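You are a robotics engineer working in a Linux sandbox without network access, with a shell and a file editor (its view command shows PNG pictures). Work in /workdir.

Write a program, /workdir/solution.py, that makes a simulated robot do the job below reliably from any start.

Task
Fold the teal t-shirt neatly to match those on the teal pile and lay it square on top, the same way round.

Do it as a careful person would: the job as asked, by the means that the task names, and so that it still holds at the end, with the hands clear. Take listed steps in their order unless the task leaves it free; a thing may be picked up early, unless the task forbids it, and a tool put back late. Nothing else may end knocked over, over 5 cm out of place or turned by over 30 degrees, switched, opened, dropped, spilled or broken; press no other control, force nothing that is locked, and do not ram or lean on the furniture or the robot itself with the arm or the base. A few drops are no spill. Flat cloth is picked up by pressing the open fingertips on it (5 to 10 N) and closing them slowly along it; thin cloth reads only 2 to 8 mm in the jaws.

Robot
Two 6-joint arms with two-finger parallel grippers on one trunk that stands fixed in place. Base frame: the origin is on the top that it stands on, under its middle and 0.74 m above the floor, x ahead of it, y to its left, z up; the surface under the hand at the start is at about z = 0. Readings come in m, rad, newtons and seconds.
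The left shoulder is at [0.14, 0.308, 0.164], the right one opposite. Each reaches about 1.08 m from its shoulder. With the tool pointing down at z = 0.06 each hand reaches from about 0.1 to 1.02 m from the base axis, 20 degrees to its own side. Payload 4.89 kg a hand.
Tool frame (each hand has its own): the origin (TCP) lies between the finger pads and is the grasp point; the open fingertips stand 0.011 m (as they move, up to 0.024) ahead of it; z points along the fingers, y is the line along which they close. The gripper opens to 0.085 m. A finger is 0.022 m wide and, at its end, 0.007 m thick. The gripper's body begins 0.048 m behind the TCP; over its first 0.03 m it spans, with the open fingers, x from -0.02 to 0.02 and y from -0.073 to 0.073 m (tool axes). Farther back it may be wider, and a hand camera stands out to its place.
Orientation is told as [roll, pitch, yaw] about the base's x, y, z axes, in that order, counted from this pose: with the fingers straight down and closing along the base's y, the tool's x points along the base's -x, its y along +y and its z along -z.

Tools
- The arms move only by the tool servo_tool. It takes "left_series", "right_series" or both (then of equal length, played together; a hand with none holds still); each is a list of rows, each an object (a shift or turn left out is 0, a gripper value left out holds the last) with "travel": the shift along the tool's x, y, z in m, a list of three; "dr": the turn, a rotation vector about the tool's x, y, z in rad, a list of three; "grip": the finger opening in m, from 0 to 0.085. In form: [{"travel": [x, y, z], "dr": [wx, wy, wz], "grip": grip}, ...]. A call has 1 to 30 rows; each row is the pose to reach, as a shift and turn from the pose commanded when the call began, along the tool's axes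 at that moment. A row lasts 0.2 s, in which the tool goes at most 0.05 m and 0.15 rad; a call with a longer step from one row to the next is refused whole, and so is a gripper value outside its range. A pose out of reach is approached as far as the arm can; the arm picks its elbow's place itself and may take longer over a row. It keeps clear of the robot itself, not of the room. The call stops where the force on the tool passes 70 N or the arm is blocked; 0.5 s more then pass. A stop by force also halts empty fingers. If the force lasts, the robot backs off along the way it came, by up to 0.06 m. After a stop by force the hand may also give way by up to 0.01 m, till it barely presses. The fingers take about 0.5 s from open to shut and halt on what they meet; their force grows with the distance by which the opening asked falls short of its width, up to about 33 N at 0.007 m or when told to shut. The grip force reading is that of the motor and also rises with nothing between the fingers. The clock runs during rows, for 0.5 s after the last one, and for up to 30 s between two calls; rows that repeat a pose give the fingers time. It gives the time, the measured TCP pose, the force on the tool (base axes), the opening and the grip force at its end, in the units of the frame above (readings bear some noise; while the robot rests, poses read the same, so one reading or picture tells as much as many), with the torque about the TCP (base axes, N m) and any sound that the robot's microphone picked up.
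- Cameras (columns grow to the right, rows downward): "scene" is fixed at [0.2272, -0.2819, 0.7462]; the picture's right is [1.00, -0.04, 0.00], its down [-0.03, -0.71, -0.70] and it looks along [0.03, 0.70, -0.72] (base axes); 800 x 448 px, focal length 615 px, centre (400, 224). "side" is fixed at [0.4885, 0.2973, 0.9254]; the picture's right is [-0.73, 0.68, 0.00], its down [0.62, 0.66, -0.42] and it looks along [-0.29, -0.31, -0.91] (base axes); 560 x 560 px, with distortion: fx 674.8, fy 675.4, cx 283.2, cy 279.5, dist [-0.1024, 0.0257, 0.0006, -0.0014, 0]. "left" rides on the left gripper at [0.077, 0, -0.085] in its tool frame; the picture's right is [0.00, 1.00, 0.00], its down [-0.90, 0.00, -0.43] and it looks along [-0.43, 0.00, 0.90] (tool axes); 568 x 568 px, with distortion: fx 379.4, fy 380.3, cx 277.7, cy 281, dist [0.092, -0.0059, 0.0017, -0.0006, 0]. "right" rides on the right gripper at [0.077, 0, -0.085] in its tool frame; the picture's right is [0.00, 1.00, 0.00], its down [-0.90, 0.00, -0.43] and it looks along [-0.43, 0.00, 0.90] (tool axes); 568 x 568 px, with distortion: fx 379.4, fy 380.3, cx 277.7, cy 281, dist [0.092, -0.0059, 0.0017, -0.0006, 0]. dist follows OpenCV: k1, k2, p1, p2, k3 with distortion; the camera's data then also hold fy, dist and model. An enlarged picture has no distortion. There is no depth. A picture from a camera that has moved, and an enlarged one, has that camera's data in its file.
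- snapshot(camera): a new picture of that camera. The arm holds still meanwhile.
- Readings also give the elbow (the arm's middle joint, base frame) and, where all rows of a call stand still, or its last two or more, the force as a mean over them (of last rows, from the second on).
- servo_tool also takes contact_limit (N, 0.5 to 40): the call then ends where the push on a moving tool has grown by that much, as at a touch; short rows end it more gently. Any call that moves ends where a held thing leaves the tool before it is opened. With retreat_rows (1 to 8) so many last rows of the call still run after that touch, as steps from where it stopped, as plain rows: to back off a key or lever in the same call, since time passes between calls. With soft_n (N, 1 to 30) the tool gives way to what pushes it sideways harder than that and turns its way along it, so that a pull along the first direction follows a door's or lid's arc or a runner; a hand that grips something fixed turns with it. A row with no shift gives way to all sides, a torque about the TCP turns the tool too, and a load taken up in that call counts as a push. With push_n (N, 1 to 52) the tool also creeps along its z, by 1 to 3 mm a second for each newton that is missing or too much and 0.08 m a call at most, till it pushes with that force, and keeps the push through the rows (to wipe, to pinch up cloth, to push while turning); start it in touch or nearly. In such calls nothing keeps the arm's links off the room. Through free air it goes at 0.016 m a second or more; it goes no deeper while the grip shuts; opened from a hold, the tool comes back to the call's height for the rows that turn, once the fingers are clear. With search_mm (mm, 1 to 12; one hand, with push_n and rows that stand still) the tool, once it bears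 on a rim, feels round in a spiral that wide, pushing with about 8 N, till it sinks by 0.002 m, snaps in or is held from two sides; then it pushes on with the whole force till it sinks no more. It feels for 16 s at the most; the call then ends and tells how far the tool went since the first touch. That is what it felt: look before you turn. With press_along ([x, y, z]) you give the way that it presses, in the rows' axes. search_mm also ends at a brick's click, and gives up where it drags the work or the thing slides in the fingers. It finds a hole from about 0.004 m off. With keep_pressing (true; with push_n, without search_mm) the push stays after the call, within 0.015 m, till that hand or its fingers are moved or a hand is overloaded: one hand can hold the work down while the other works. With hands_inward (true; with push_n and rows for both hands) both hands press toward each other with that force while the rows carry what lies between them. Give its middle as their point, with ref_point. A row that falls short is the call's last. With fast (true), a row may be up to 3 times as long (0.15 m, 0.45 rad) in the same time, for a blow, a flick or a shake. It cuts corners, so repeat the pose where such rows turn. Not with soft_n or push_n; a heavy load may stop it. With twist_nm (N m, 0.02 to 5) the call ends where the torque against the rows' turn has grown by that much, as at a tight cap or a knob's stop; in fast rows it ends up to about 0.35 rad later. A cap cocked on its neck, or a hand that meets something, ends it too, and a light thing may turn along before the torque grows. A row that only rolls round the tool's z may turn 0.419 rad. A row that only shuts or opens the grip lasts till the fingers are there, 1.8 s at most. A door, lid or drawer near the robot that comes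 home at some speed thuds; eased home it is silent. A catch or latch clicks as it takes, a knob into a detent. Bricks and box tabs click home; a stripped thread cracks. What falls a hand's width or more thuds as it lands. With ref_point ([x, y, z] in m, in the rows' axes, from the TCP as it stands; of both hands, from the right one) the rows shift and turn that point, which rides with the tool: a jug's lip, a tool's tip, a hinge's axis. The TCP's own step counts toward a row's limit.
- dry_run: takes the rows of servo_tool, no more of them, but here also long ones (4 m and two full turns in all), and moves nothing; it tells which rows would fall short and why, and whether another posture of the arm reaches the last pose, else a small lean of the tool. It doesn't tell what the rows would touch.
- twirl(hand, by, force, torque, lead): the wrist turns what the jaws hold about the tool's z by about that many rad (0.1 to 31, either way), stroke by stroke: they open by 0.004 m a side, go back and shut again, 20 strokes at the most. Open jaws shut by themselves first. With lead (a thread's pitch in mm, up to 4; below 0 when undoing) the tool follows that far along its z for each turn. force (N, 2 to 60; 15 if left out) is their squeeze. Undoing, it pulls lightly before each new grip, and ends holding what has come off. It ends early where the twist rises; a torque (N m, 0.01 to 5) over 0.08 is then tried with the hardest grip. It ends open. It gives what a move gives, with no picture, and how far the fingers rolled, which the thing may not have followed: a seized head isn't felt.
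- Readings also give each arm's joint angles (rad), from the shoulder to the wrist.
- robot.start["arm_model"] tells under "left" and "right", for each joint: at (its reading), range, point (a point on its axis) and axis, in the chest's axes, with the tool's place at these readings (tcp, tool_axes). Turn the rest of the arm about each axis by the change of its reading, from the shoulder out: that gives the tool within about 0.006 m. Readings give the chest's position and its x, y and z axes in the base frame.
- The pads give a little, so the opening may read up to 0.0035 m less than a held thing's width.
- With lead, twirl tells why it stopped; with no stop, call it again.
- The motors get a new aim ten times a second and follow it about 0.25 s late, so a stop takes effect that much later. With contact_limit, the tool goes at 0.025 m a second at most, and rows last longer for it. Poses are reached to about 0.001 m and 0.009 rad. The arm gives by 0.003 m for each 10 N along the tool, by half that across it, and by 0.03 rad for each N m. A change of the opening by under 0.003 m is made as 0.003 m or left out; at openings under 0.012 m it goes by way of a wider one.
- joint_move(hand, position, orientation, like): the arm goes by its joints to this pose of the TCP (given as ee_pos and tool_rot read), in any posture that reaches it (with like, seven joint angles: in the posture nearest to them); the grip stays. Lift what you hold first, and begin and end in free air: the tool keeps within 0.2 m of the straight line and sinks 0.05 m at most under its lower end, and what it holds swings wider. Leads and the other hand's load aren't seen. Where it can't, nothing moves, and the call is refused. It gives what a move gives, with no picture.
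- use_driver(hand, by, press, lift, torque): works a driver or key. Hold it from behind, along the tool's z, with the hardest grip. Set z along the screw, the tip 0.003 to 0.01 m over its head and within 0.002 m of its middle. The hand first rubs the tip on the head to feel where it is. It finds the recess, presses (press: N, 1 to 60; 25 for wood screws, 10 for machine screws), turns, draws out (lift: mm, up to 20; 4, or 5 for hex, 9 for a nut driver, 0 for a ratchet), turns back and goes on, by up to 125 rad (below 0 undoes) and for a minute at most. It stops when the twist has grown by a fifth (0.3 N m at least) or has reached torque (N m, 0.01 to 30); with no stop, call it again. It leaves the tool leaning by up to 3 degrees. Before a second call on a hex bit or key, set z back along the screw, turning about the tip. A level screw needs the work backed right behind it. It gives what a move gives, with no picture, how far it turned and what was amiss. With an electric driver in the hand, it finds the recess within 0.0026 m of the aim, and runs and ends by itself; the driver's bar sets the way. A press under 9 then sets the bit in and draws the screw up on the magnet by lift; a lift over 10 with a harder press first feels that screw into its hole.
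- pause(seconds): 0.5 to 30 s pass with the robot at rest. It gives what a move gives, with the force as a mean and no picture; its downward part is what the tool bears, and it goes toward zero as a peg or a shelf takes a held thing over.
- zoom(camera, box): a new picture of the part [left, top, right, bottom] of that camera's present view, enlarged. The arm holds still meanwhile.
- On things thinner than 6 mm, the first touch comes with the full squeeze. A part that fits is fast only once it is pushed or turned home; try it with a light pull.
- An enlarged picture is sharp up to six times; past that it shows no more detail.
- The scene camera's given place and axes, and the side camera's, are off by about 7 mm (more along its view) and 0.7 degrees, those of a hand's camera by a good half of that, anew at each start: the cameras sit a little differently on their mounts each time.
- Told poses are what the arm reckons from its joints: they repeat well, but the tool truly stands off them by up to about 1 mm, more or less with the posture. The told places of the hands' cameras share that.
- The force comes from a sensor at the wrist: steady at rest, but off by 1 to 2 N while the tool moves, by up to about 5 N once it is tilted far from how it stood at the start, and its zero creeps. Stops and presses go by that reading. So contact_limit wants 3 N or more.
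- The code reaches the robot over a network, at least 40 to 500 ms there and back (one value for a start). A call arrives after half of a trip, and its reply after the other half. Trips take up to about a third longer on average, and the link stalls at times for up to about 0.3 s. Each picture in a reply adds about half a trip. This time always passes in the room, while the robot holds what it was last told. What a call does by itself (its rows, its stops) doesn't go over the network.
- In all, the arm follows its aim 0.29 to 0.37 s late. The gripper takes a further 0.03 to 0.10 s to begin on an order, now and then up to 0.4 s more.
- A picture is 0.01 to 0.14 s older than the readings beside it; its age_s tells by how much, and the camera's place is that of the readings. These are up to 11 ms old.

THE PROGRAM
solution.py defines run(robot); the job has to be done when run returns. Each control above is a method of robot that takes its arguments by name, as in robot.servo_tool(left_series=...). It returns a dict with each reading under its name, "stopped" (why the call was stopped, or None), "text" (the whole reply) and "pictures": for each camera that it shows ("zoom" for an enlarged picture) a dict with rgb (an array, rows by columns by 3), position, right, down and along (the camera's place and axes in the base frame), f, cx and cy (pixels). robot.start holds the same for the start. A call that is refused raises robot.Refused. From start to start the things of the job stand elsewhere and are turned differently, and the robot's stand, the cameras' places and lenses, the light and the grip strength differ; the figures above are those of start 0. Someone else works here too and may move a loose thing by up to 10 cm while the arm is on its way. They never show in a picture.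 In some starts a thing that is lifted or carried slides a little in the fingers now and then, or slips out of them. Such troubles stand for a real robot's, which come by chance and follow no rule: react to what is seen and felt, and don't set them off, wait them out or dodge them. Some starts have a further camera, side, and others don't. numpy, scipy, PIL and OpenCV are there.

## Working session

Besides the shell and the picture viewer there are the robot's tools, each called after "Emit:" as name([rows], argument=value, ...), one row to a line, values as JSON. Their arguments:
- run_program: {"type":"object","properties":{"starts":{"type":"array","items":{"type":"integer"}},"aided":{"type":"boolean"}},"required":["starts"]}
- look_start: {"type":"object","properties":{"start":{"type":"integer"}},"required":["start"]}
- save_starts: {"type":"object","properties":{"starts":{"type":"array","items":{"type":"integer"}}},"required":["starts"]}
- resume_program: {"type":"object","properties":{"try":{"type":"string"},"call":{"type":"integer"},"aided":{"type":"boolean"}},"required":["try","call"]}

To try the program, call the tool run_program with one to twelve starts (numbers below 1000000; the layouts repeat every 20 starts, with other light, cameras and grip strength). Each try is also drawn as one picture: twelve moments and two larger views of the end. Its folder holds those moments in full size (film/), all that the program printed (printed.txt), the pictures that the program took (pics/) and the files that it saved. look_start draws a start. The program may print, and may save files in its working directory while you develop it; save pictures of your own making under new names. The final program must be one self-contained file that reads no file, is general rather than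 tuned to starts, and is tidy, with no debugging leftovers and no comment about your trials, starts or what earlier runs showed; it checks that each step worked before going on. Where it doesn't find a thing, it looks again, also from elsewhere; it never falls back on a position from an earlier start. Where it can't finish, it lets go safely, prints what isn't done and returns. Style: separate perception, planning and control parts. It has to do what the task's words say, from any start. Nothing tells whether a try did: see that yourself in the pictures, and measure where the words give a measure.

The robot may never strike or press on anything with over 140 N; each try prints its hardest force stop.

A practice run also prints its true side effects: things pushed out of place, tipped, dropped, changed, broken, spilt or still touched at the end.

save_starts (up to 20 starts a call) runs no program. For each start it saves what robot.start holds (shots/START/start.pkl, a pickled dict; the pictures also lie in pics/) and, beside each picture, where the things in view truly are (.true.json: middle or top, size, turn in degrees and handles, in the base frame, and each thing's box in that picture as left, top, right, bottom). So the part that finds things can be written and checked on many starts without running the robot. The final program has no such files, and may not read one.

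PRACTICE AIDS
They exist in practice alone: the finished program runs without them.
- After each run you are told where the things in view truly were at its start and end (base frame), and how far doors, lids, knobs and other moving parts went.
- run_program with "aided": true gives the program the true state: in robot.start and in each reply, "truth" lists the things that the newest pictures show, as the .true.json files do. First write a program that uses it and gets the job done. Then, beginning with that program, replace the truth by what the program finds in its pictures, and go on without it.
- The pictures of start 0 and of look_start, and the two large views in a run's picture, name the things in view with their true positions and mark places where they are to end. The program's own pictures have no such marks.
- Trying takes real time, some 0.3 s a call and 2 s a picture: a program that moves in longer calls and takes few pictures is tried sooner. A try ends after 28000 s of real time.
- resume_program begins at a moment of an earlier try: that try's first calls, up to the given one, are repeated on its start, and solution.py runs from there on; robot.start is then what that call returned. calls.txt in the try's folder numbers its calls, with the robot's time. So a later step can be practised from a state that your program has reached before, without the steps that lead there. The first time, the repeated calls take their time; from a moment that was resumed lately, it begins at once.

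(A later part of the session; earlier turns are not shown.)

```bash
cd /workdir; cat dev/src/basics.py dev/src/vision.py
```

```text
"""Folds a crumpled teal t-shirt and lays it on the pile of folded ones.

The shirt is hung by a sleeve, stretched to the opposite hem corner and laid out doubled. It is then hung
by one side and laid face down with that side folded; the other side and the hem are folded over, and the
packet is turned face up onto the pile. Before each step the hand cameras tell what the shirt needs next.
Lengths are in m and angles in rad, in the base frame.
"""
import itertools
import re
from collections import namedtuple

import cv2
import numpy as np
from scipy import ndimage, optimize
from scipy.spatial.transform import Rotation

HANDS = LEFT, RIGHT = "left", "right"
X, Y, Z, ROLL, PITCH, YAW, GRIP = range(7)
OPEN = 0.085

# One half of the flat shirt: (u, d) is how far a point lies to the side of and below the collar.
HALF_WIDTH, LENGTH = 0.177, 0.47
TIP, HEM = (0.273, 0.112), (0.173, LENGTH)
NECKLINE = [(0.0, 0.01), (0.035, 0.007), (0.055, 0.0), (0.077, 0.017)]
COLLAR = [(-u, d) for u, d in NECKLINE[:0:-1]] + NECKLINE
SLEEVE = [(0.163, 0.045), TIP, (0.22, 0.205), (0.181, 0.198)]
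FLANK = [(0.179, 0.36), HEM, (0.0, LENGTH)]
FOLDED = np.array([0.208, 0.238])
PILE_HEIGHT = 0.04


class Setback(Exception):
    """A step cannot be done, or did not go as planned."""


class Placement:
    """Where a shape lies: its origin and the heading of its d axis; u points to the left of that."""

    def __init__(self, origin, angle, score=1.0):
        self.origin, self.angle, self.score = np.array(origin, float), float(wrap(angle)), score
        self.axes = np.array([direction(angle + np.pi / 2), direction(angle)])

    def world(self, points):
        return self.origin + np.asarray(points, float) @ self.axes

    def local(self, places):
        return (np.asarray(places) - self.origin) @ self.axes.T


def unit(v):
    v = np.asarray(v, float)
    return v / np.maximum(np.linalg.norm(v, axis=-1, keepdims=True), 1e-12)


def wrap(angle):
    return (angle + np.pi) % (2 * np.pi) - np.pi


def heading(v):
    return float(np.arctan2(v[1], v[0]))


def direction(angle):
    return np.array([np.cos(angle), np.sin(angle)])


def rectangle(size, margin=0.0):
    return np.array([[-1, -1], [1, -1], [1, 1], [-1, 1]]) * (np.array(size) / 2 + margin)


def sided(points, side):
    """A part of the shirt's outline on its side 1, or mirrored to its side -1."""
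    return np.array(points)[::side] * (side, 1)


def traced(corners, spacing=0.008):
    """Evenly spaced points along a line through corners."""
    corners = np.array(corners, float)
    run = np.r_[0, np.cumsum(np.linalg.norm(np.diff(corners, axis=0), axis=1))]
    at = np.arange(spacing / 2, run[-1], spacing)
    return np.c_[np.interp(at, run, corners[:, 0]), np.interp(at, run, corners[:, 1])]


def covers(pile, places, margin):
    """Which places lie within a margin of a pile."""
    return (np.abs(pile.local(places)) < FOLDED / 2 + margin).all(-1)
from basics import *
# ======================================================================================================
# Perception: cameras
# ======================================================================================================


class View:
    """A picture with its camera; offset corrects the camera's mounting (shift, turn in its own axes)."""

    def __init__(self, picture, offset=np.zeros(6)):
        self.rgb = picture["rgb"]
        told = np.array([picture["right"], picture["down"], picture["along"]], float).T
        self.origin = np.array(picture["position"]) + told @ offset[:3]
        self.axes = told @ Rotation.from_rotvec(offset[3:]).as_matrix()
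        self.matrix = np.array([[picture["f"], 0, picture["cx"]],
                                [0, picture.get("fy", picture["f"]), picture["cy"]], [0, 0, 1.0]])
        self.distortion = np.array(picture.get("dist", np.zeros(5)), float)

    def project(self, points):
        local = (points - self.origin) @ self.axes
        depth = np.maximum(local[..., 2], 1e-3)
        u, v = np.clip(local[..., 0] / depth, -2, 2), np.clip(local[..., 1] / depth, -2, 2)
        k1, k2, p1, p2, _ = self.distortion
        r2 = u * u + v * v
        gain = 1 + k1 * r2 + k2 * r2 * r2
        bent = u * gain + 2 * p1 * u * v + p2 * (r2 + 2 * u * u), v * gain + 2 * p2 * u * v + p1 * (r2 + 2 * v * v)
        return np.stack(bent, -1) * np.diag(self.matrix)[:2] + self.matrix[:2, 2]

    def on_table(self, pixels):
        flat = cv2.undistortPoints(np.asarray(pixels, float).reshape(-1, 1, 2), self.matrix, self.distortion)[:, 0]
        rays = np.c_[flat, np.ones(len(flat))] @ self.axes.T
        return (self.origin - rays * self.origin[Z] / rays[:, Z:])[:, :2]

    def resampled(self, image, places, z):
        """What an image from this camera shows at a grid of places, and at which pixels."""
        pixels = self.project(np.dstack([places, np.full(places.shape[:2], z)])).astype(np.float32)
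        return cv2.remap(image, pixels[..., 0], pixels[..., 1], cv2.INTER_LINEAR), pixels

    def unblocked(self):
        """Pixels of a hand camera that its open fingers leave free."""
        rows, columns = np.indices(self.rgb.shape[:2]) / len(self.rgb)
        return ~((rows > 0.595) & (np.abs(columns - 0.49) > 0.215)) & (rows < 0.93)


class TopMap:
    """A view redrawn on a level plane: rows run along the base's x, columns along its y."""

    def __init__(self, view, z, low=(-0.1, -0.8), high=(0.9, 0.9), cell=0.002):
        self.view, self.z, self.low, self.cell = view, z, np.array(low, float), cell
        steps = np.arange(low[0], high[0], cell), np.arange(low[1], high[1], cell)
        self.places = np.stack(np.meshgrid(*steps, indexing="ij"), -1)
        self.rgb, self.pixels = view.resampled(view.rgb, self.places, z)
        free = view.unblocked().astype(np.uint8) * 255
        self.seen = cv2.remap(free, self.pixels[..., 0], self.pixels[..., 1], cv2.INTER_LINEAR) > 250

    def index(self, places):
        return (np.asarray(places) - self.low) / self.cell

    def sample(self, field, places):
        return ndimage.map_coordinates(field, np.moveaxis(self.index(places), -1, 0), order=1, mode="nearest")


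def tealness(rgb):
    red, green, blue = np.moveaxis(cv2.GaussianBlur(rgb, (0, 0), 0.7).astype(np.float32), -1, 0)
    score = (np.minimum(green, 1.25 * blue) - red) / (green + red + 10)
    return np.where(blue < 1.12 * green + 2, score, 0)


def find_wall(views):
    """The x at which the table ends at the wall, as each view that shows it tells."""
    found = []
    for view in views:
        top = TopMap(view, 0.0, (0.5, -0.4), (0.9, 0.45))
        usable = top.seen & ~ndimage.binary_dilation(tealness(top.rgb) > 0.1, iterations=10)
        change = np.abs(ndimage.gaussian_filter1d(np.log(top.rgb + 10.0), 1.5, axis=0, order=1)).sum(-1)
        profile = np.array([np.percentile(row[valid], 30) if valid.sum() > 30 else 0
                            for row, valid in zip(change, ndimage.binary_erosion(usable, iterations=5))])
        if profile.max() > 0.03:
            found.append(top.places[np.argmax(profile > 0.6 * profile.max()), 0, X])
    return found


class TableGrain:
    """The fine pattern of the bare table top in a view."""

    PATCH, REACH = 16, 12

    def __init__(self, view, wall):
        self.top = TopMap(view, 0.0, (0.1, -0.5), (wall + 0.01, 0.5))
        shade = np.log(self.top.rgb.astype(np.float32).mean(-1) + 10)
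        fine = cv2.GaussianBlur(shade, (0, 0), 0.8) - cv2.GaussianBlur(shade, (0, 0), 2.5)
        plain = self.top.seen & (np.abs(fine) < 0.04) & (tealness(self.top.rgb) < 0.08)
        self.bare = ndimage.binary_erosion(plain, iterations=7)
        self.pattern = np.clip(fine, -0.012, 0.012) * self.bare

    def twins(self, other):
        """Pairs of pixels, of this view and the other, that show the same spot."""
        half, rim, pairs = self.PATCH, self.PATCH + self.REACH, []
        shared = cv2.blur((self.bare & other.bare).astype(np.float32), (2 * half, 2 * half))
        for i, j in itertools.product(*(range(rim, count - rim, 20) for count in shared.shape)):
            if shared[i, j] < 0.85:
                continue
            scores = cv2.matchTemplate(other.pattern[i - rim:i + rim, j - rim:j + rim],
                                       self.pattern[i - half:i + half, j - half:j + half], cv2.TM_CCOEFF_NORMED)
            row, column = np.unravel_index(scores[1:-1, 1:-1].argmax(), np.subtract(scores.shape, 2))
            peak = scores[row:row + 3, column:column + 3]
            if peak[1, 1] > 0.35 and peak.argmax() == 4:
                finer = [(c - a) / (4 * b - 2 * a - 2 * c) for a, b, c in (peak[:, 1], peak[1])]
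                place = self.top.places[i, j] + self.top.cell * (np.add((row, column), finer) + 1 - self.REACH)
                pairs.append((self.top.pixels[i, j], other.top.view.project(np.r_[place, 0])))
        return np.reshape(pairs, (-1, 2, 2))


def camera_offsets(shots, wall):
    """How each hand's camera sits on its mount, from (hand, picture) pairs that show the table."""
    grains = [TableGrain(View(picture), wall) for _, picture in shots]
    twins = [(a, b, grains[a].twins(grains[b])) for a, b in itertools.combinations(range(len(shots)), 2)]

    def offsets(guess):
        return dict(zip(HANDS, guess.reshape(2, 6) * np.repeat([0.004, 0.005], 3)))

    def gaps(guess):
        views = [View(picture, offsets(guess)[hand]) for hand, picture in shots]
        return np.vstack([np.zeros((0, 2))] + [views[a].on_table(pairs[:, 0]) - views[b].on_table(pairs[:, 1])
                                               for a, b, pairs in twins if len(pairs)])

    guess, scale = np.zeros(12), 0.005
    for _ in range(6):
        guess = optimize.least_squares(lambda g: np.r_[g, np.ravel(gaps(g) / scale)], guess).x
        scale = np.hypot(np.linalg.norm(gaps(guess), axis=1, keepdims=True), 0.001)
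    trusted = np.sum(scale < 0.002) >= 40
    return offsets(guess if trusted else np.zeros(12))
```

```bash
cd /workdir; cat dev/src/shapes.py dev/src/arms.py
```

```text
from vision import *
# ======================================================================================================
# Perception: cloth
# ======================================================================================================

Tip = namedtuple("Tip", "place angle")


class Blob:
    """One patch of teal cloth in a top map."""

    def __init__(self, top, mask):
        self.top, self.mask = top, mask
        self.area = mask.sum() * top.cell ** 2
        self.centre = top.places[mask].mean(0)
        inner, outer = (cv2.distanceTransform(m.astype(np.uint8), cv2.DIST_L2, 5) for m in (mask, ~mask))
        self.depth = cv2.GaussianBlur(np.where(mask, inner - 0.5, 0.5 - outer) * top.cell, (0, 0), 1.0)
        contours = cv2.findContours(mask.astype(np.uint8), cv2.RETR_EXTERNAL, cv2.CHAIN_APPROX_NONE)[0]
        self.contour = max(contours, key=len)[:, 0, ::-1] * top.cell + top.low
        self.whole = (ndimage.binary_dilation(mask, iterations=2) & ~top.seen).sum() < 5

    def inside(self, places):
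        """Signed distance from the outline, positive on the cloth."""
        return self.top.sample(self.depth, places)

    def edge(self, starts, way, reach=0.3):
        """How far one gets from places on the cloth along a direction before leaving it."""
        steps = np.arange(0, reach, 0.001)
        outside = self.inside(np.asarray(starts)[..., None, :] + steps[:, None] * way) < 0
        outside[..., -1] = True
        return steps[outside.argmax(-1)]

    def surroundings(self, margin):
        """Eight places round the blob."""
        ways = direction(np.arange(8) * np.pi / 4).T
        return self.contour[(self.contour @ ways.T).argmax(0)] + margin * ways

    def hull(self):
        corners = cv2.convexHull(np.int32(np.round(self.top.index(self.contour)))[:, ::-1].copy())
        return Blob(self.top, cv2.fillConvexPoly(np.zeros(self.mask.shape, np.uint8), corners, 1) > 0)

    def box(self, angle):
        """The tightest rectangle, its d axis near a heading: the placement of its middle, and its size."""
        middle, _, degrees = cv2.minAreaRect(self.contour.astype(np.float32))
        box = Placement(middle, angle + wrap(4 * (np.radians(degrees) - angle)) / 4)
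        size = np.ptp(box.local(self.contour), axis=0)
        box.score = self.area / size.prod()
        return box, size

    def ink(self):
        """The middle of the white print on the shirt's chest, or None where it does not show."""
        red = self.top.rgb[..., 0].astype(np.float32)
        places = self.top.places[(self.depth > 0.008) & (red > 1.9 * np.median(red[self.mask]))]
        return places.mean(0) if len(places) * self.top.cell ** 2 > 0.0006 else None

    def tips(self):
        """Corners of the outline with their outward headings, the most protruding first."""
        span = int(0.041 / self.top.cell)
        middles = (np.roll(self.contour, span, 0) + np.roll(self.contour, -span, 0)) / 2
        sharpness = np.linalg.norm(self.contour - middles, axis=1) * (self.inside(middles) > 0)
        worth = np.linalg.norm(self.contour - self.centre, axis=1) + 2 * sharpness
        peaks = np.flatnonzero((worth == ndimage.maximum_filter1d(worth, 2 * span, mode="wrap")) & (sharpness > 0.008))
        return [Tip(self.contour[i], heading(self.contour[i] - middles[i])) for i in peaks[np.argsort(-worth[peaks])]]

    def fit(self, corners, spacing, near=None):
        """Lays a part of an outline, anticlockwise in (u, d), onto this one: anywhere, or near a placement."""
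        points = traced(corners, spacing)
        tangents = unit(np.gradient(points, axis=0))
        inward = tangents[:, ::-1] * (-1, 1)
        (u, d), wanted = np.vstack([points, points + 0.012 * inward]).T, np.repeat([0, 0.011], len(points))

        def errors(pose):
            cos, sin = np.cos(pose[..., 2, None]), np.sin(pose[..., 2, None])
            return self.inside(np.stack([d * cos - u * sin, d * sin + u * cos], -1) + pose[..., None, :2]) - wanted

        guesses = np.array([[*near.origin, near.angle]]) if near else self._guesses(points, tangents)
        guesses = guesses[np.argsort(np.minimum(np.abs(errors(guesses)), 0.02).sum(1))[:12]]
        poses = np.array([optimize.least_squares(errors, guess, loss="cauchy", f_scale=0.004, x_scale=(1, 1, 5),
                                                 max_nfev=25).x for guess in guesses])
        scores = np.exp(-(errors(poses) / 0.007) ** 2).mean(1)
        best = poses[scores.argmax()]
        return Placement(best[:2], best[2], float(scores.max()))

    def _guesses(self, points, tangents):
        """Poses that bring some of the points onto the outline, running along it."""
        places = self.contour[::3]
        along = np.roll(self.contour, -5, 0)[::3] - np.roll(self.contour, 5, 0)[::3]
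        guesses = []
        for index in np.linspace(2, len(points) - 3, 8).astype(int):
            (u, d), slope = points[index], heading(tangents[index, ::-1])
            for turn in np.arctan2(along[:, Y], along[:, X]) - slope + np.array([[0], [np.pi]]):
                shift = np.c_[d * np.cos(turn) - u * np.sin(turn), d * np.sin(turn) + u * np.cos(turn)]
                guesses.append(np.c_[places - shift, turn])
        return np.vstack(guesses)

    def mismatch(self, view, place):
        """Share of the surroundings of a place in which a close view contradicts this blob."""
        top = TopMap(view, self.top.z, place - 0.09, place + 0.09, 0.003)
        depth = self.inside(top.places)
        clear = top.seen & (top.pixels[..., 1] < 0.5 * len(view.rgb)) & (np.abs(depth) > 0.015)
        teal = tealness(top.rgb) > 0.5 * np.median(tealness(self.top.rgb)[self.mask])
        return (teal != (depth > 0))[clear].sum() / (clear.sum() + 50)


def teal_blobs(view, z, pile=None):
    """Teal patches at a height, the largest first; a pile that is given is left out."""
    top = TopMap(view, z)
    teal = tealness(top.rgb)
    if not (teal > 0.08).any():
        return []
    mask = top.seen & (teal > 0.5 * np.median(teal[teal > 0.08]))
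    if pile:
        mask &= ~covers(pile, top.places, 0.016)
    mask = cv2.medianBlur(mask.astype(np.uint8), 3)
    mask = cv2.morphologyEx(mask, cv2.MORPH_CLOSE, cv2.getStructuringElement(cv2.MORPH_ELLIPSE, (11, 11)))
    labels, count = ndimage.label(ndimage.binary_fill_holes(mask))
    sizes = np.bincount(labels.ravel(), minlength=count + 1)[1:] * top.cell ** 2
    return [Blob(top, labels == i + 1) for i in np.argsort(-sizes) if sizes[i] > 0.003]


def find_pile(view):
    """Placement of the pile's top shirt, or None: the origin in its middle, d pointing away from the collar."""
    found = []
    for blob in teal_blobs(view, PILE_HEIGHT - 0.005):
        hull, ink = blob.hull(), blob.ink()
        box, size = hull.box(0.0)
        if blob.whole and ink is not None and np.abs(size - FOLDED.mean()).max() < 0.07:
            pile = hull.box(box.angle + heading(box.local(ink)[::-1]))[0]
            pile.score = min(pile.score, blob.area / hull.area)
            found.append(pile)
    return max((pile for pile in found if pile.score > 0.8), key=lambda pile: pile.score, default=None)


def flat_tips(blob, other):
    """Tips of a blob, those first that a view from elsewhere shows in the same place: they lie on the table."""
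    others = np.array([tip.place for tip in other.tips()]).reshape(-1, 2)

    def worth(tip):
        parallax = np.linalg.norm(others - tip.place, axis=1).min(initial=0.05)
        return np.linalg.norm(tip.place - blob.centre) - 2 * max(parallax - 0.01, 0)

    return sorted(blob.tips(), key=worth, reverse=True)


class Corner:
    """A tip of the cloth. A single, untwisted hem corner is open: square, smooth, its seam on the right."""

    def __init__(self, blob, tip):
        corner = blob.fit([(0, 0.05), (0, 0), (0.05, 0)], 0.004, Placement(tip.place, tip.angle + 0.75 * np.pi))
        steps = np.arange(-0.01, 0.07, 0.001)
        places = corner.world(np.stack(np.meshgrid(steps, steps, indexing="ij"), -1))
        patch = blob.top.view.resampled(blob.top.view.rgb, places, blob.top.z)[0]
        shade = np.log(patch[..., 1:].mean(-1) + 5)
        dip = ndimage.gaussian_filter(shade, 3.5) - ndimage.gaussian_filter(shade, 0.8)
        self.square, self.creases = corner.score, np.percentile(np.abs(dip[32:62, 32:62]), 97)
        self.seams = dip[35:62, 20:32].mean(0).max(), dip[20:32, 35:62].mean(1).max()
        self.open = self.square > 0.92 and self.seams[0] > max(1.6 * self.seams[1], 1.1 * self.creases)


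class OpenSleeve:
    """A shirt whose collar and one sleeve are spread out: its placement and that sleeve's side."""

    def __init__(self, blob):
        fits = {side: blob.fit(sided(COLLAR + SLEEVE, side), 0.006) for side in (1, -1)}
        self.side = max(fits, key=lambda side: fits[side].score)
        self.shirt = fits[self.side]
        self.tip = Tip(self.shirt.world(sided([TIP], self.side))[0], self.shirt.angle + self.side * 1.3)
        self.found = self.shirt.score > 0.75


class OpenSide:
    """A shirt with one whole side spread out: its placements as told by collar, sleeve and hem corner."""

    PARTS = COLLAR + SLEEVE[:1], [(0.195, 0.065), TIP, (0.226, 0.195)], FLANK[:2] + [(0.09, LENGTH)]

    def __init__(self, blob, side):
        self.side = side
        self.shirt = blob.fit(sided(COLLAR + SLEEVE + FLANK, side), 0.008)
        self.collar, self.sleeve, self.hem = (blob.fit(sided(part, side), 0.004, self.shirt) for part in self.PARTS)
        span = np.linalg.norm(self.sleeve.world(sided([TIP], side)) - self.hem.world(sided([HEM], side)))
        self.found = self.shirt.score > 0.38 and min(self.sleeve.score, self.hem.score) > 0.7 and 0.3 < span < 0.41


class FarCrease:
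    """The folded edge opposite a shirt's open side 1, and whether the shirt is neatly folded there."""

    def __init__(self, blob, near):
        shirt, depths = near.shirt, np.linspace(0.07, LENGTH - 0.05, 15)
        reach = blob.edge(shirt.world(np.c_[0 * depths, depths]), -shirt.axes[0])
        slope, first = np.polyfit(depths, reach, 1)
        self.line = line = Placement(shirt.world((-first, 0)), shirt.angle - np.arctan(slope))
        collar, corner = line.local(near.collar.origin), line.local(near.hem.world(HEM))
        hem = blob.edge(line.world([(u, 0.3) for u in np.linspace(0.025, corner[0] - 0.025, 9)]), line.axes[1])
        self.errors = np.abs([np.abs(reach - first - slope * depths).max(), collar[0] - FOLDED[0] / 2,
                              corner[0] - FOLDED[0] / 2 - HEM[0], corner[1] - collar[1] - LENGTH, np.ptp(hem)])
        self.neat = near.collar.score > 0.7 and (self.errors < (0.015, 0.025, 0.04, 0.045, 0.045)).all()


class Bundle:
    """A shirt with both sides folded in, its collar to the right; box lies midway between those sides."""

    def __init__(self, blob):
        self.blob = blob
        box, self.size = blob.box(np.pi / 2)
        depths = np.linspace(0.05 - self.size[1] / 2, self.size[1] / 2 - 0.025, 11)
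        left, right = (blob.edge(box.world(np.c_[0 * depths, depths]), side * box.axes[0]) for side in (1, -1))
        slope, middle = np.polyfit(depths, (left - right) / 2, 1)
        self.box = Placement(box.world((middle, 0)), box.angle + np.arctan(slope), box.score)
        self.is_strip = self._measures((FOLDED[0] + 0.008, LENGTH + 0.005), (0.028, 0.04))
        self.is_packet = self._measures(FOLDED + (0.008, 0.012), 0.03)

    def _measures(self, size, tolerance):
        return self.box.score > 0.84 and (np.abs(self.size - size) < tolerance).all()

    def hem_corners(self):
        """The corners at the hem's end of a strip, in the axes of its box."""
        corners = []
        for side in (1, -1):
            u = side * self.blob.edge(self.box.world((0, self.size[1] / 2 - 0.05)), side * self.box.axes[0])
            corners.append(np.array([u, self.blob.edge(self.box.world((u - 0.03 * side, 0)), self.box.axes[1])]))
        return corners

    def shoulders(self, u):
        """How far the edge at the collar's end lies from the middle, u to either side."""
        return self.blob.edge(self.box.world([(u, 0), (-u, 0)]), -self.box.axes[1]).mean()


class Piled:
    """What lies on the pile, and whether that is a folded shirt lying square and the right way round."""

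    def __init__(self, view, pile):
        blobs = [blob for blob in teal_blobs(view, PILE_HEIGHT + 0.015) if blob.inside(pile.origin) > 0]
        ink = blobs[0].ink() if blobs else None
        self.neat = ink is not None
        if self.neat:
            self.overhang = (np.abs(pile.local(blobs[0].contour)) - FOLDED / 2).max()
            self.ink = pile.local(ink)
            self.neat = self.overhang < 0.035 and (np.abs(self.ink - (0, 0.06)) < (0.035, 0.035)).all()
from shapes import *
# ======================================================================================================
# Planning: room for the arms
# ======================================================================================================

TOOL_DOWN = np.diag([-1.0, 1.0, -1.0])
Piece = namedtuple("Piece", "poses options watch thickness", defaults=({}, (), 0.0008))


def tool_axes(angles):
    """Rotation matrices of the tool for [roll, pitch, yaw] rows."""
    return Rotation.from_euler("xyz", angles).as_matrix() @ TOOL_DOWN


def tips_to_tcp(tips):
    """TCP poses for poses that give the fingertips' place and lowest height."""
    ahead = np.sqrt(0.057 ** 2 - np.maximum(tips[:, GRIP:] / 2 - 0.006, 0) ** 2) - 0.033
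    poses = tips.copy()
    poses[:, :3] -= ahead * tool_axes(tips[:, ROLL:GRIP])[:, :, 2]
    poses[:, Z] += 0.009 * np.abs(np.sin(tips[:, PITCH]))
    return poses


def tcp_to_tips(pose):
    return 2 * pose - tips_to_tcp(pose[None])[0]


def segment_gaps(a0, a1, b0, b1):
    """Shortest distances between segments; the arguments broadcast."""
    u, v, w = a1 - a0, b1 - b0, a0 - b0
    uu, vv, uv = (u * u).sum(-1) + 1e-12, (v * v).sum(-1) + 1e-12, (u * v).sum(-1)
    uw, vw = (u * w).sum(-1), (v * w).sum(-1)
    s = np.clip((uv * vw - vv * uw) / np.maximum(uu * vv - uv * uv, 1e-12), 0, 1)
    t = np.clip((uv * s + vw) / vv, 0, 1)
    s = np.clip((uv * t - uw) / uu, 0, 1)
    return np.linalg.norm(w + s[..., None] * u - t[..., None] * v, axis=-1)


class Arm:
    """Closed-form posture of one arm (elbow up) and its outline as capsules."""

    # pedestal, shoulder, upper arm, elbow, forearm, wrist 1, 2 and 3, knuckles, fingers, camera
    RADII = np.array([0.075, 0.06, 0.055, 0.06, 0.045, 0.045, 0.045, 0.045, 0.025, 0.015, 0.025])

    def __init__(self, model, chest):
        points = np.array(model["point"])[[0, 1, 3, 4, 5, 6]] + chest
        across = np.array(model["axis"][1])
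        self.base = points[0]
        self.side = 1.0 if self.base[Y] < 0 else -1.0
        self.limits = np.array(model["range"])[[0, 1, 3, 4, 5, 6]]
        flat = points - np.outer(points @ across, across)
        self.upper, self.fore = np.linalg.norm(np.diff(flat[1:4], axis=0), axis=1)
        self.wrist = abs((points[5] - points[4]) @ model["axis"][5])
        self.offset = abs((points[5] - points[0]) @ across)
        self.tool = abs((model["tcp"] + chest - points[4]) @ model["axis"][6])

    def solve(self, poses):
        """For each pose: the slack (rad) to joint limits and singularities, and the capsules' two ends."""
        tcp, (tx, ty, tz) = poses[:, :3], tool_axes(poses[:, ROLL:GRIP]).transpose(2, 0, 1)
        up = np.array([0.0, 0.0, 1.0])
        hub = tcp - self.tool * tz
        ahead, aside, _ = (hub - self.base).T
        radius = np.hypot(ahead, aside)
        swing = np.arctan2(aside, ahead) - self.side * np.arcsin(np.minimum(self.offset / radius, 1))
        out = np.c_[np.cos(swing), np.sin(swing), 0 * swing]
        inward = self.side * np.cross(up, out)
        link = unit(self.side * np.cross(tz, inward))
        knee = hub - self.wrist * link
        r, h = ((knee - self.base) * out).sum(1), knee[:, Z] - self.base[Z]
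        bend = (r * r + h * h - self.upper ** 2 - self.fore ** 2) / (2 * self.upper * self.fore)
        q3 = np.arccos(np.clip(bend, -1, 1))
        q2 = np.arctan2(r, h) - np.arctan2(self.fore * np.sin(q3), self.upper + self.fore * np.cos(q3))
        q4 = q2 + q3 + np.pi / 2 - np.arctan2((link * out).sum(1), link[:, Z])
        q4 = wrap(q4 - self.limits[3].mean()) + self.limits[3].mean()
        q5 = np.arccos(np.clip((tz * inward).sum(1), -1, 1))
        q6 = self.side * np.arctan2((link * ty).sum(1), -(link * tx).sum(1))
        joints = np.c_[self.side * swing, q2, q3, q4, q5, q6]
        slack = np.min([np.minimum(joints - self.limits[:, 0], self.limits[:, 1] - joints).min(1),
                        self.limits[5, 1] + 0.5 - np.abs(swing - poses[:, YAW]),
                        4 * (0.98 - bend), np.sin(q5) - 0.25, 5 * (radius - self.offset - 0.04)], axis=0)

        hinge = np.broadcast_to(self.base, hub.shape)
        elbow = hinge + self.upper * (np.sin(q2)[:, None] * out + np.cos(q2)[:, None] * up)
        shift = self.offset * inward
        jaw, knuckle = (poses[:, GRIP:] / 2 + 0.003) * ty, (0.038 + 0.13 * poses[:, GRIP:]) * ty
        capsules = [(hinge - 0.16 * up, hinge), (hinge, hinge + 1.1 * shift), (hinge + shift, elbow + shift),
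                    (elbow + 1.1 * shift, elbow), (elbow, knee - shift), (knee - 1.1 * shift, knee),
                    (knee - 0.015 * link, hub), (hub - 0.015 * tz, tcp - 0.11 * tz),
                    (tcp - 0.075 * tz - knuckle, tcp - 0.075 * tz + knuckle), (tcp - jaw, tcp + jaw),
                    (tcp - 0.13 * tz - 0.05 * tx, tcp - 0.095 * tz + 0.08 * tx)]
        return slack, np.array(capsules).transpose(1, 2, 0, 3)


class Route:
    """Fingertip rows for both hands. Pitch is only a wish: Cell.plan settles it.
    steadiness tells how much it matters that a hand keeps its pitch while it holds cloth."""

    FIELDS = {"z": Z, "roll": ROLL, "pitch": PITCH, "yaw": YAW, "grip": GRIP}

    def __init__(self, cell, poses):
        self.cell, self.breaks, self.surcharge, self.steadiness = cell, {}, 0.0, 1.0
        self.rows = {h: [tcp_to_tips(poses[h])] for h in HANDS}
        self.firm = {h: [1.0] for h in HANDS}
        self.load = {h: [0.0] for h in HANDS}

    def at(self, hand):
        return self.rows[hand][-1]

    def to(self, goals, rows=1, step=0.048, turn=0.3, curved=False):
        """Adds a leg. goals maps hands to dicts with any of at, FIELDS, firm (how much
        the pitch matters from there on) and load (how far cloth hangs under the fingers)."""
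        ends = {}
        for hand in HANDS:
            end, goal = self.at(hand).copy(), goals.get(hand, {})
            place = goal.get("at", ())
            end[:len(place)] = place
            for name, index in self.FIELDS.items():
                end[index] = goal.get(name, end[index])
            change = end - self.at(hand)
            rows = max(rows, np.linalg.norm(change[:3]) / step, np.linalg.norm(change[ROLL:GRIP]) / turn)
            ends[hand] = end
        rows = int(np.ceil(rows))
        for hand in HANDS:
            start, goal, pivot = self.at(hand), goals.get(hand, {}), self.cell.arms[hand].base[:2]
            leg = np.linspace(start, ends[hand], rows + 1)[1:]
            if curved:
                radii = np.linspace(*(np.linalg.norm(p[:2] - pivot) for p in (start, ends[hand])), rows + 1)[1:]
                leg[:, :2] = pivot + radii[:, None] * unit(leg[:, :2] - pivot)
            self.rows[hand] += list(leg)
            firm = goal.get("firm", self.firm[hand][-1])
            self.firm[hand] += [min(firm, 1.0) if curved and goal else firm] * (rows - 1) + [firm]
            self.load[hand] += [goal.get("load", self.load[hand][-1])] * rows
        return self

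    def wait(self, rows=1):
        return self.to({}, rows)

    def cut(self, **details):
        """Ends a piece. Details: the options of servo_tool for it, the hands that are to watch the
        cloth under them after it, and the least thickness that shut fingers must then hold."""
        self.breaks[len(self.rows[LEFT]) - 1] = details
        return self


class Plan:
    """Rows of TCP poses in pieces, with their cost and the least room (m) that they leave."""

    def __init__(self, poses, breaks, cost, margin):
        self.poses, self.cost, self.margin = poses, cost, margin
        cuts = sorted({0, *breaks, len(poses[LEFT]) - 1})
        self.pieces = [Piece({h: poses[h][a + 1:b + 1] for h in HANDS}, **breaks.get(b, {}))
                       for a, b in zip(cuts, cuts[1:])]


class Cell:
    """The two arms, the camera mast between them, the table top, the wall and the pile."""

    MAST = np.array([[[0.0, 0.0, 0.0], [0.03, 0.0, 0.1]], [[0.01, 0.0, 0.12], [-0.25, 0.0, 1.0]]])
    MAST_RADII = np.array([0.05, 0.025])
    CEILING = 1.1
    PITCHES = np.arange(-12, 13) * 0.1
    COMFORT = 0.025
    # What the outer capsules of one arm keep clear of each capsule of the other
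    KEEP_OUT = np.tile([0.025, 0.045, 0.028, 0.025, 0.012, 0.01, 0.01, 0.01, 0.008, 0.008, 0.01], (7, 1))
    KEEP_OUT[:4, 2], KEEP_OUT[-1, -1] = 0.016, 0.025

    def __init__(self, start, wall):
        chest = np.array(start["chest position"])
        self.arms = {h: Arm(start["arm_model"][h], chest) for h in HANDS}
        self.wall, self.pile = wall, None

    def room(self, hand, poses, load=0.0):
        """Room that one arm has to its limits, itself and the things round it; and its capsules."""
        (slack, ends), radii = self.arms[hand].solve(poses), Arm.RADII
        room = [0.15 * slack, (self.wall - ends[..., X].max(0) - radii).min(1),
                (self.CEILING - ends[..., Z].max(0) - radii).min(1),
                (ends[..., Z].min(0) - radii)[:, [5, 6, 7, 8, 10]].min(1)]
        gaps = segment_gaps(*ends[:, :, 2:, None], self.MAST[:, 0], self.MAST[:, 1])
        room.append((gaps - radii[2:, None] - self.MAST_RADII).min((1, 2)))
        gaps = segment_gaps(*ends[:, :, 6:, None], *ends[:, :, None, :3])
        room.append((gaps - radii[6:, None] - radii[:3]).min((1, 2)) - 0.04)
        room.append((segment_gaps(*ends[:, :, 8:], *ends[:, :, 4:5]) - radii[8:] - radii[4]).min(1))
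        bottom = poses[:, :3] - np.minimum(load, poses[:, Z])[:, None] * (0, 0, 1)
        room.append((segment_gaps(poses[:, None, :3], bottom[:, None], *ends[:, :, :3]) - radii[:3]).min(1))
        if self.pile:
            room.append((self._from_pile(np.linspace(*ends[:, :, 5:], 3)) - radii[5:]).min((0, 2)))
        return np.min(room, axis=0), ends

    def _from_pile(self, points):
        """Signed distances from the pile."""
        beside = np.abs(self.pile.local(points[..., :2])) - FOLDED / 2 - 0.008
        beyond = np.concatenate([beside, points[..., Z:] - PILE_HEIGHT], -1)
        return np.linalg.norm(np.maximum(beyond, 0), axis=-1) + np.minimum(beyond.max(-1), 0)

    def between(self, first, second):
        """Room between two arms, given by their capsules."""
        gaps = [segment_gaps(*outer[..., 4:, None, :], *whole[..., None, :, :])
                for outer, whole in ((first, second), (second, first))]
        return (np.minimum(*gaps) - Arm.RADII[4:, None] - Arm.RADII - self.KEEP_OUT).min((-1, -2))

    def plan(self, route):
        """Picks each row's pitch so that both arms have room."""
        tips = {h: np.array(route.rows[h]) for h in HANDS}
        rows, count = np.arange(len(tips[LEFT])), len(self.PITCHES)
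        alone, capsules, runs, costs, rooms = {}, {}, {}, {}, {}
        for hand in HANDS:
            grid = np.repeat(tips[hand][:, None], count, 1)
            grid[..., PITCH] = self.PITCHES
            room, ends = self.room(hand, tips_to_tcp(grid.reshape(-1, 7)), np.repeat(route.load[hand], count))
            alone[hand], capsules[hand] = room.reshape(-1, count), ends.reshape(2, len(rows), count, -1, 3)
        for hand, other in (HANDS, HANDS[::-1]) * 2:
            room, own = alone[hand], tips[hand]
            if other in runs:
                room = np.minimum(room, self.between(capsules[hand], capsules[other][:, rows, runs[other], None]))
            cost = (np.array(route.firm[hand])[:, None] * (self.PITCHES - own[:, PITCH:YAW]) ** 2
                    + 1.5 * (np.maximum(self.COMFORT - room, 0) / 0.01) ** 2 + 3000 * np.maximum(-room, 0))
            steadiness = np.maximum(np.where(own[:, GRIP] == 0, route.steadiness, 1), 10 * (own[:, Z] < 0.008))
            runs[hand], costs[hand] = self._smoothest(cost, own[0, PITCH], steadiness)
            rooms[hand] = room[rows, runs[hand]]
        for hand in HANDS:
            tips[hand][1:, PITCH] = self.PITCHES[runs[hand][1:]]
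        margin = min(room[1:].min() - min(room[0], 0) for room in rooms.values())
        cost = sum(costs.values()) + 0.3 * len(rows) + route.surcharge
        return Plan({h: tips_to_tcp(tips[h]) for h in HANDS}, route.breaks, cost, margin)

    def _smoothest(self, cost, start, steadiness):
        """Cheapest run of pitches through a rows-by-pitches cost table."""
        change = np.abs(self.PITCHES[:, None] - self.PITCHES)
        moving = np.where(change < 0.25, 0.5 * change + 20 * change ** 2, 1e6)
        total, back = 300 * (self.PITCHES - start) ** 2, []
        for row, weight in zip(cost[1:], steadiness[1:]):
            options = total + weight * moving
            back.append(options.argmin(1))
            total = options.min(1) + row
        run = [total.argmin()]
        for pointers in back[::-1]:
            run.append(pointers[run[-1]])
        return np.array(run[::-1]), total.min()

    def yaws(self, grasps, flips):
        """For each hand, one of the two yaws that make its grasp, wound so as to suit the wrist there."""
        yaws = {}
        for (hand, grasp), flip in zip(grasps.items(), flips):
            arm = self.arms[hand]
            natural = heading(grasp.anchor - arm.base[:2]) - 0.3 * arm.side
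            yaws[hand] = natural + wrap(grasp.angle + (flip - 0.5) * np.pi - natural)
        return yaws
```

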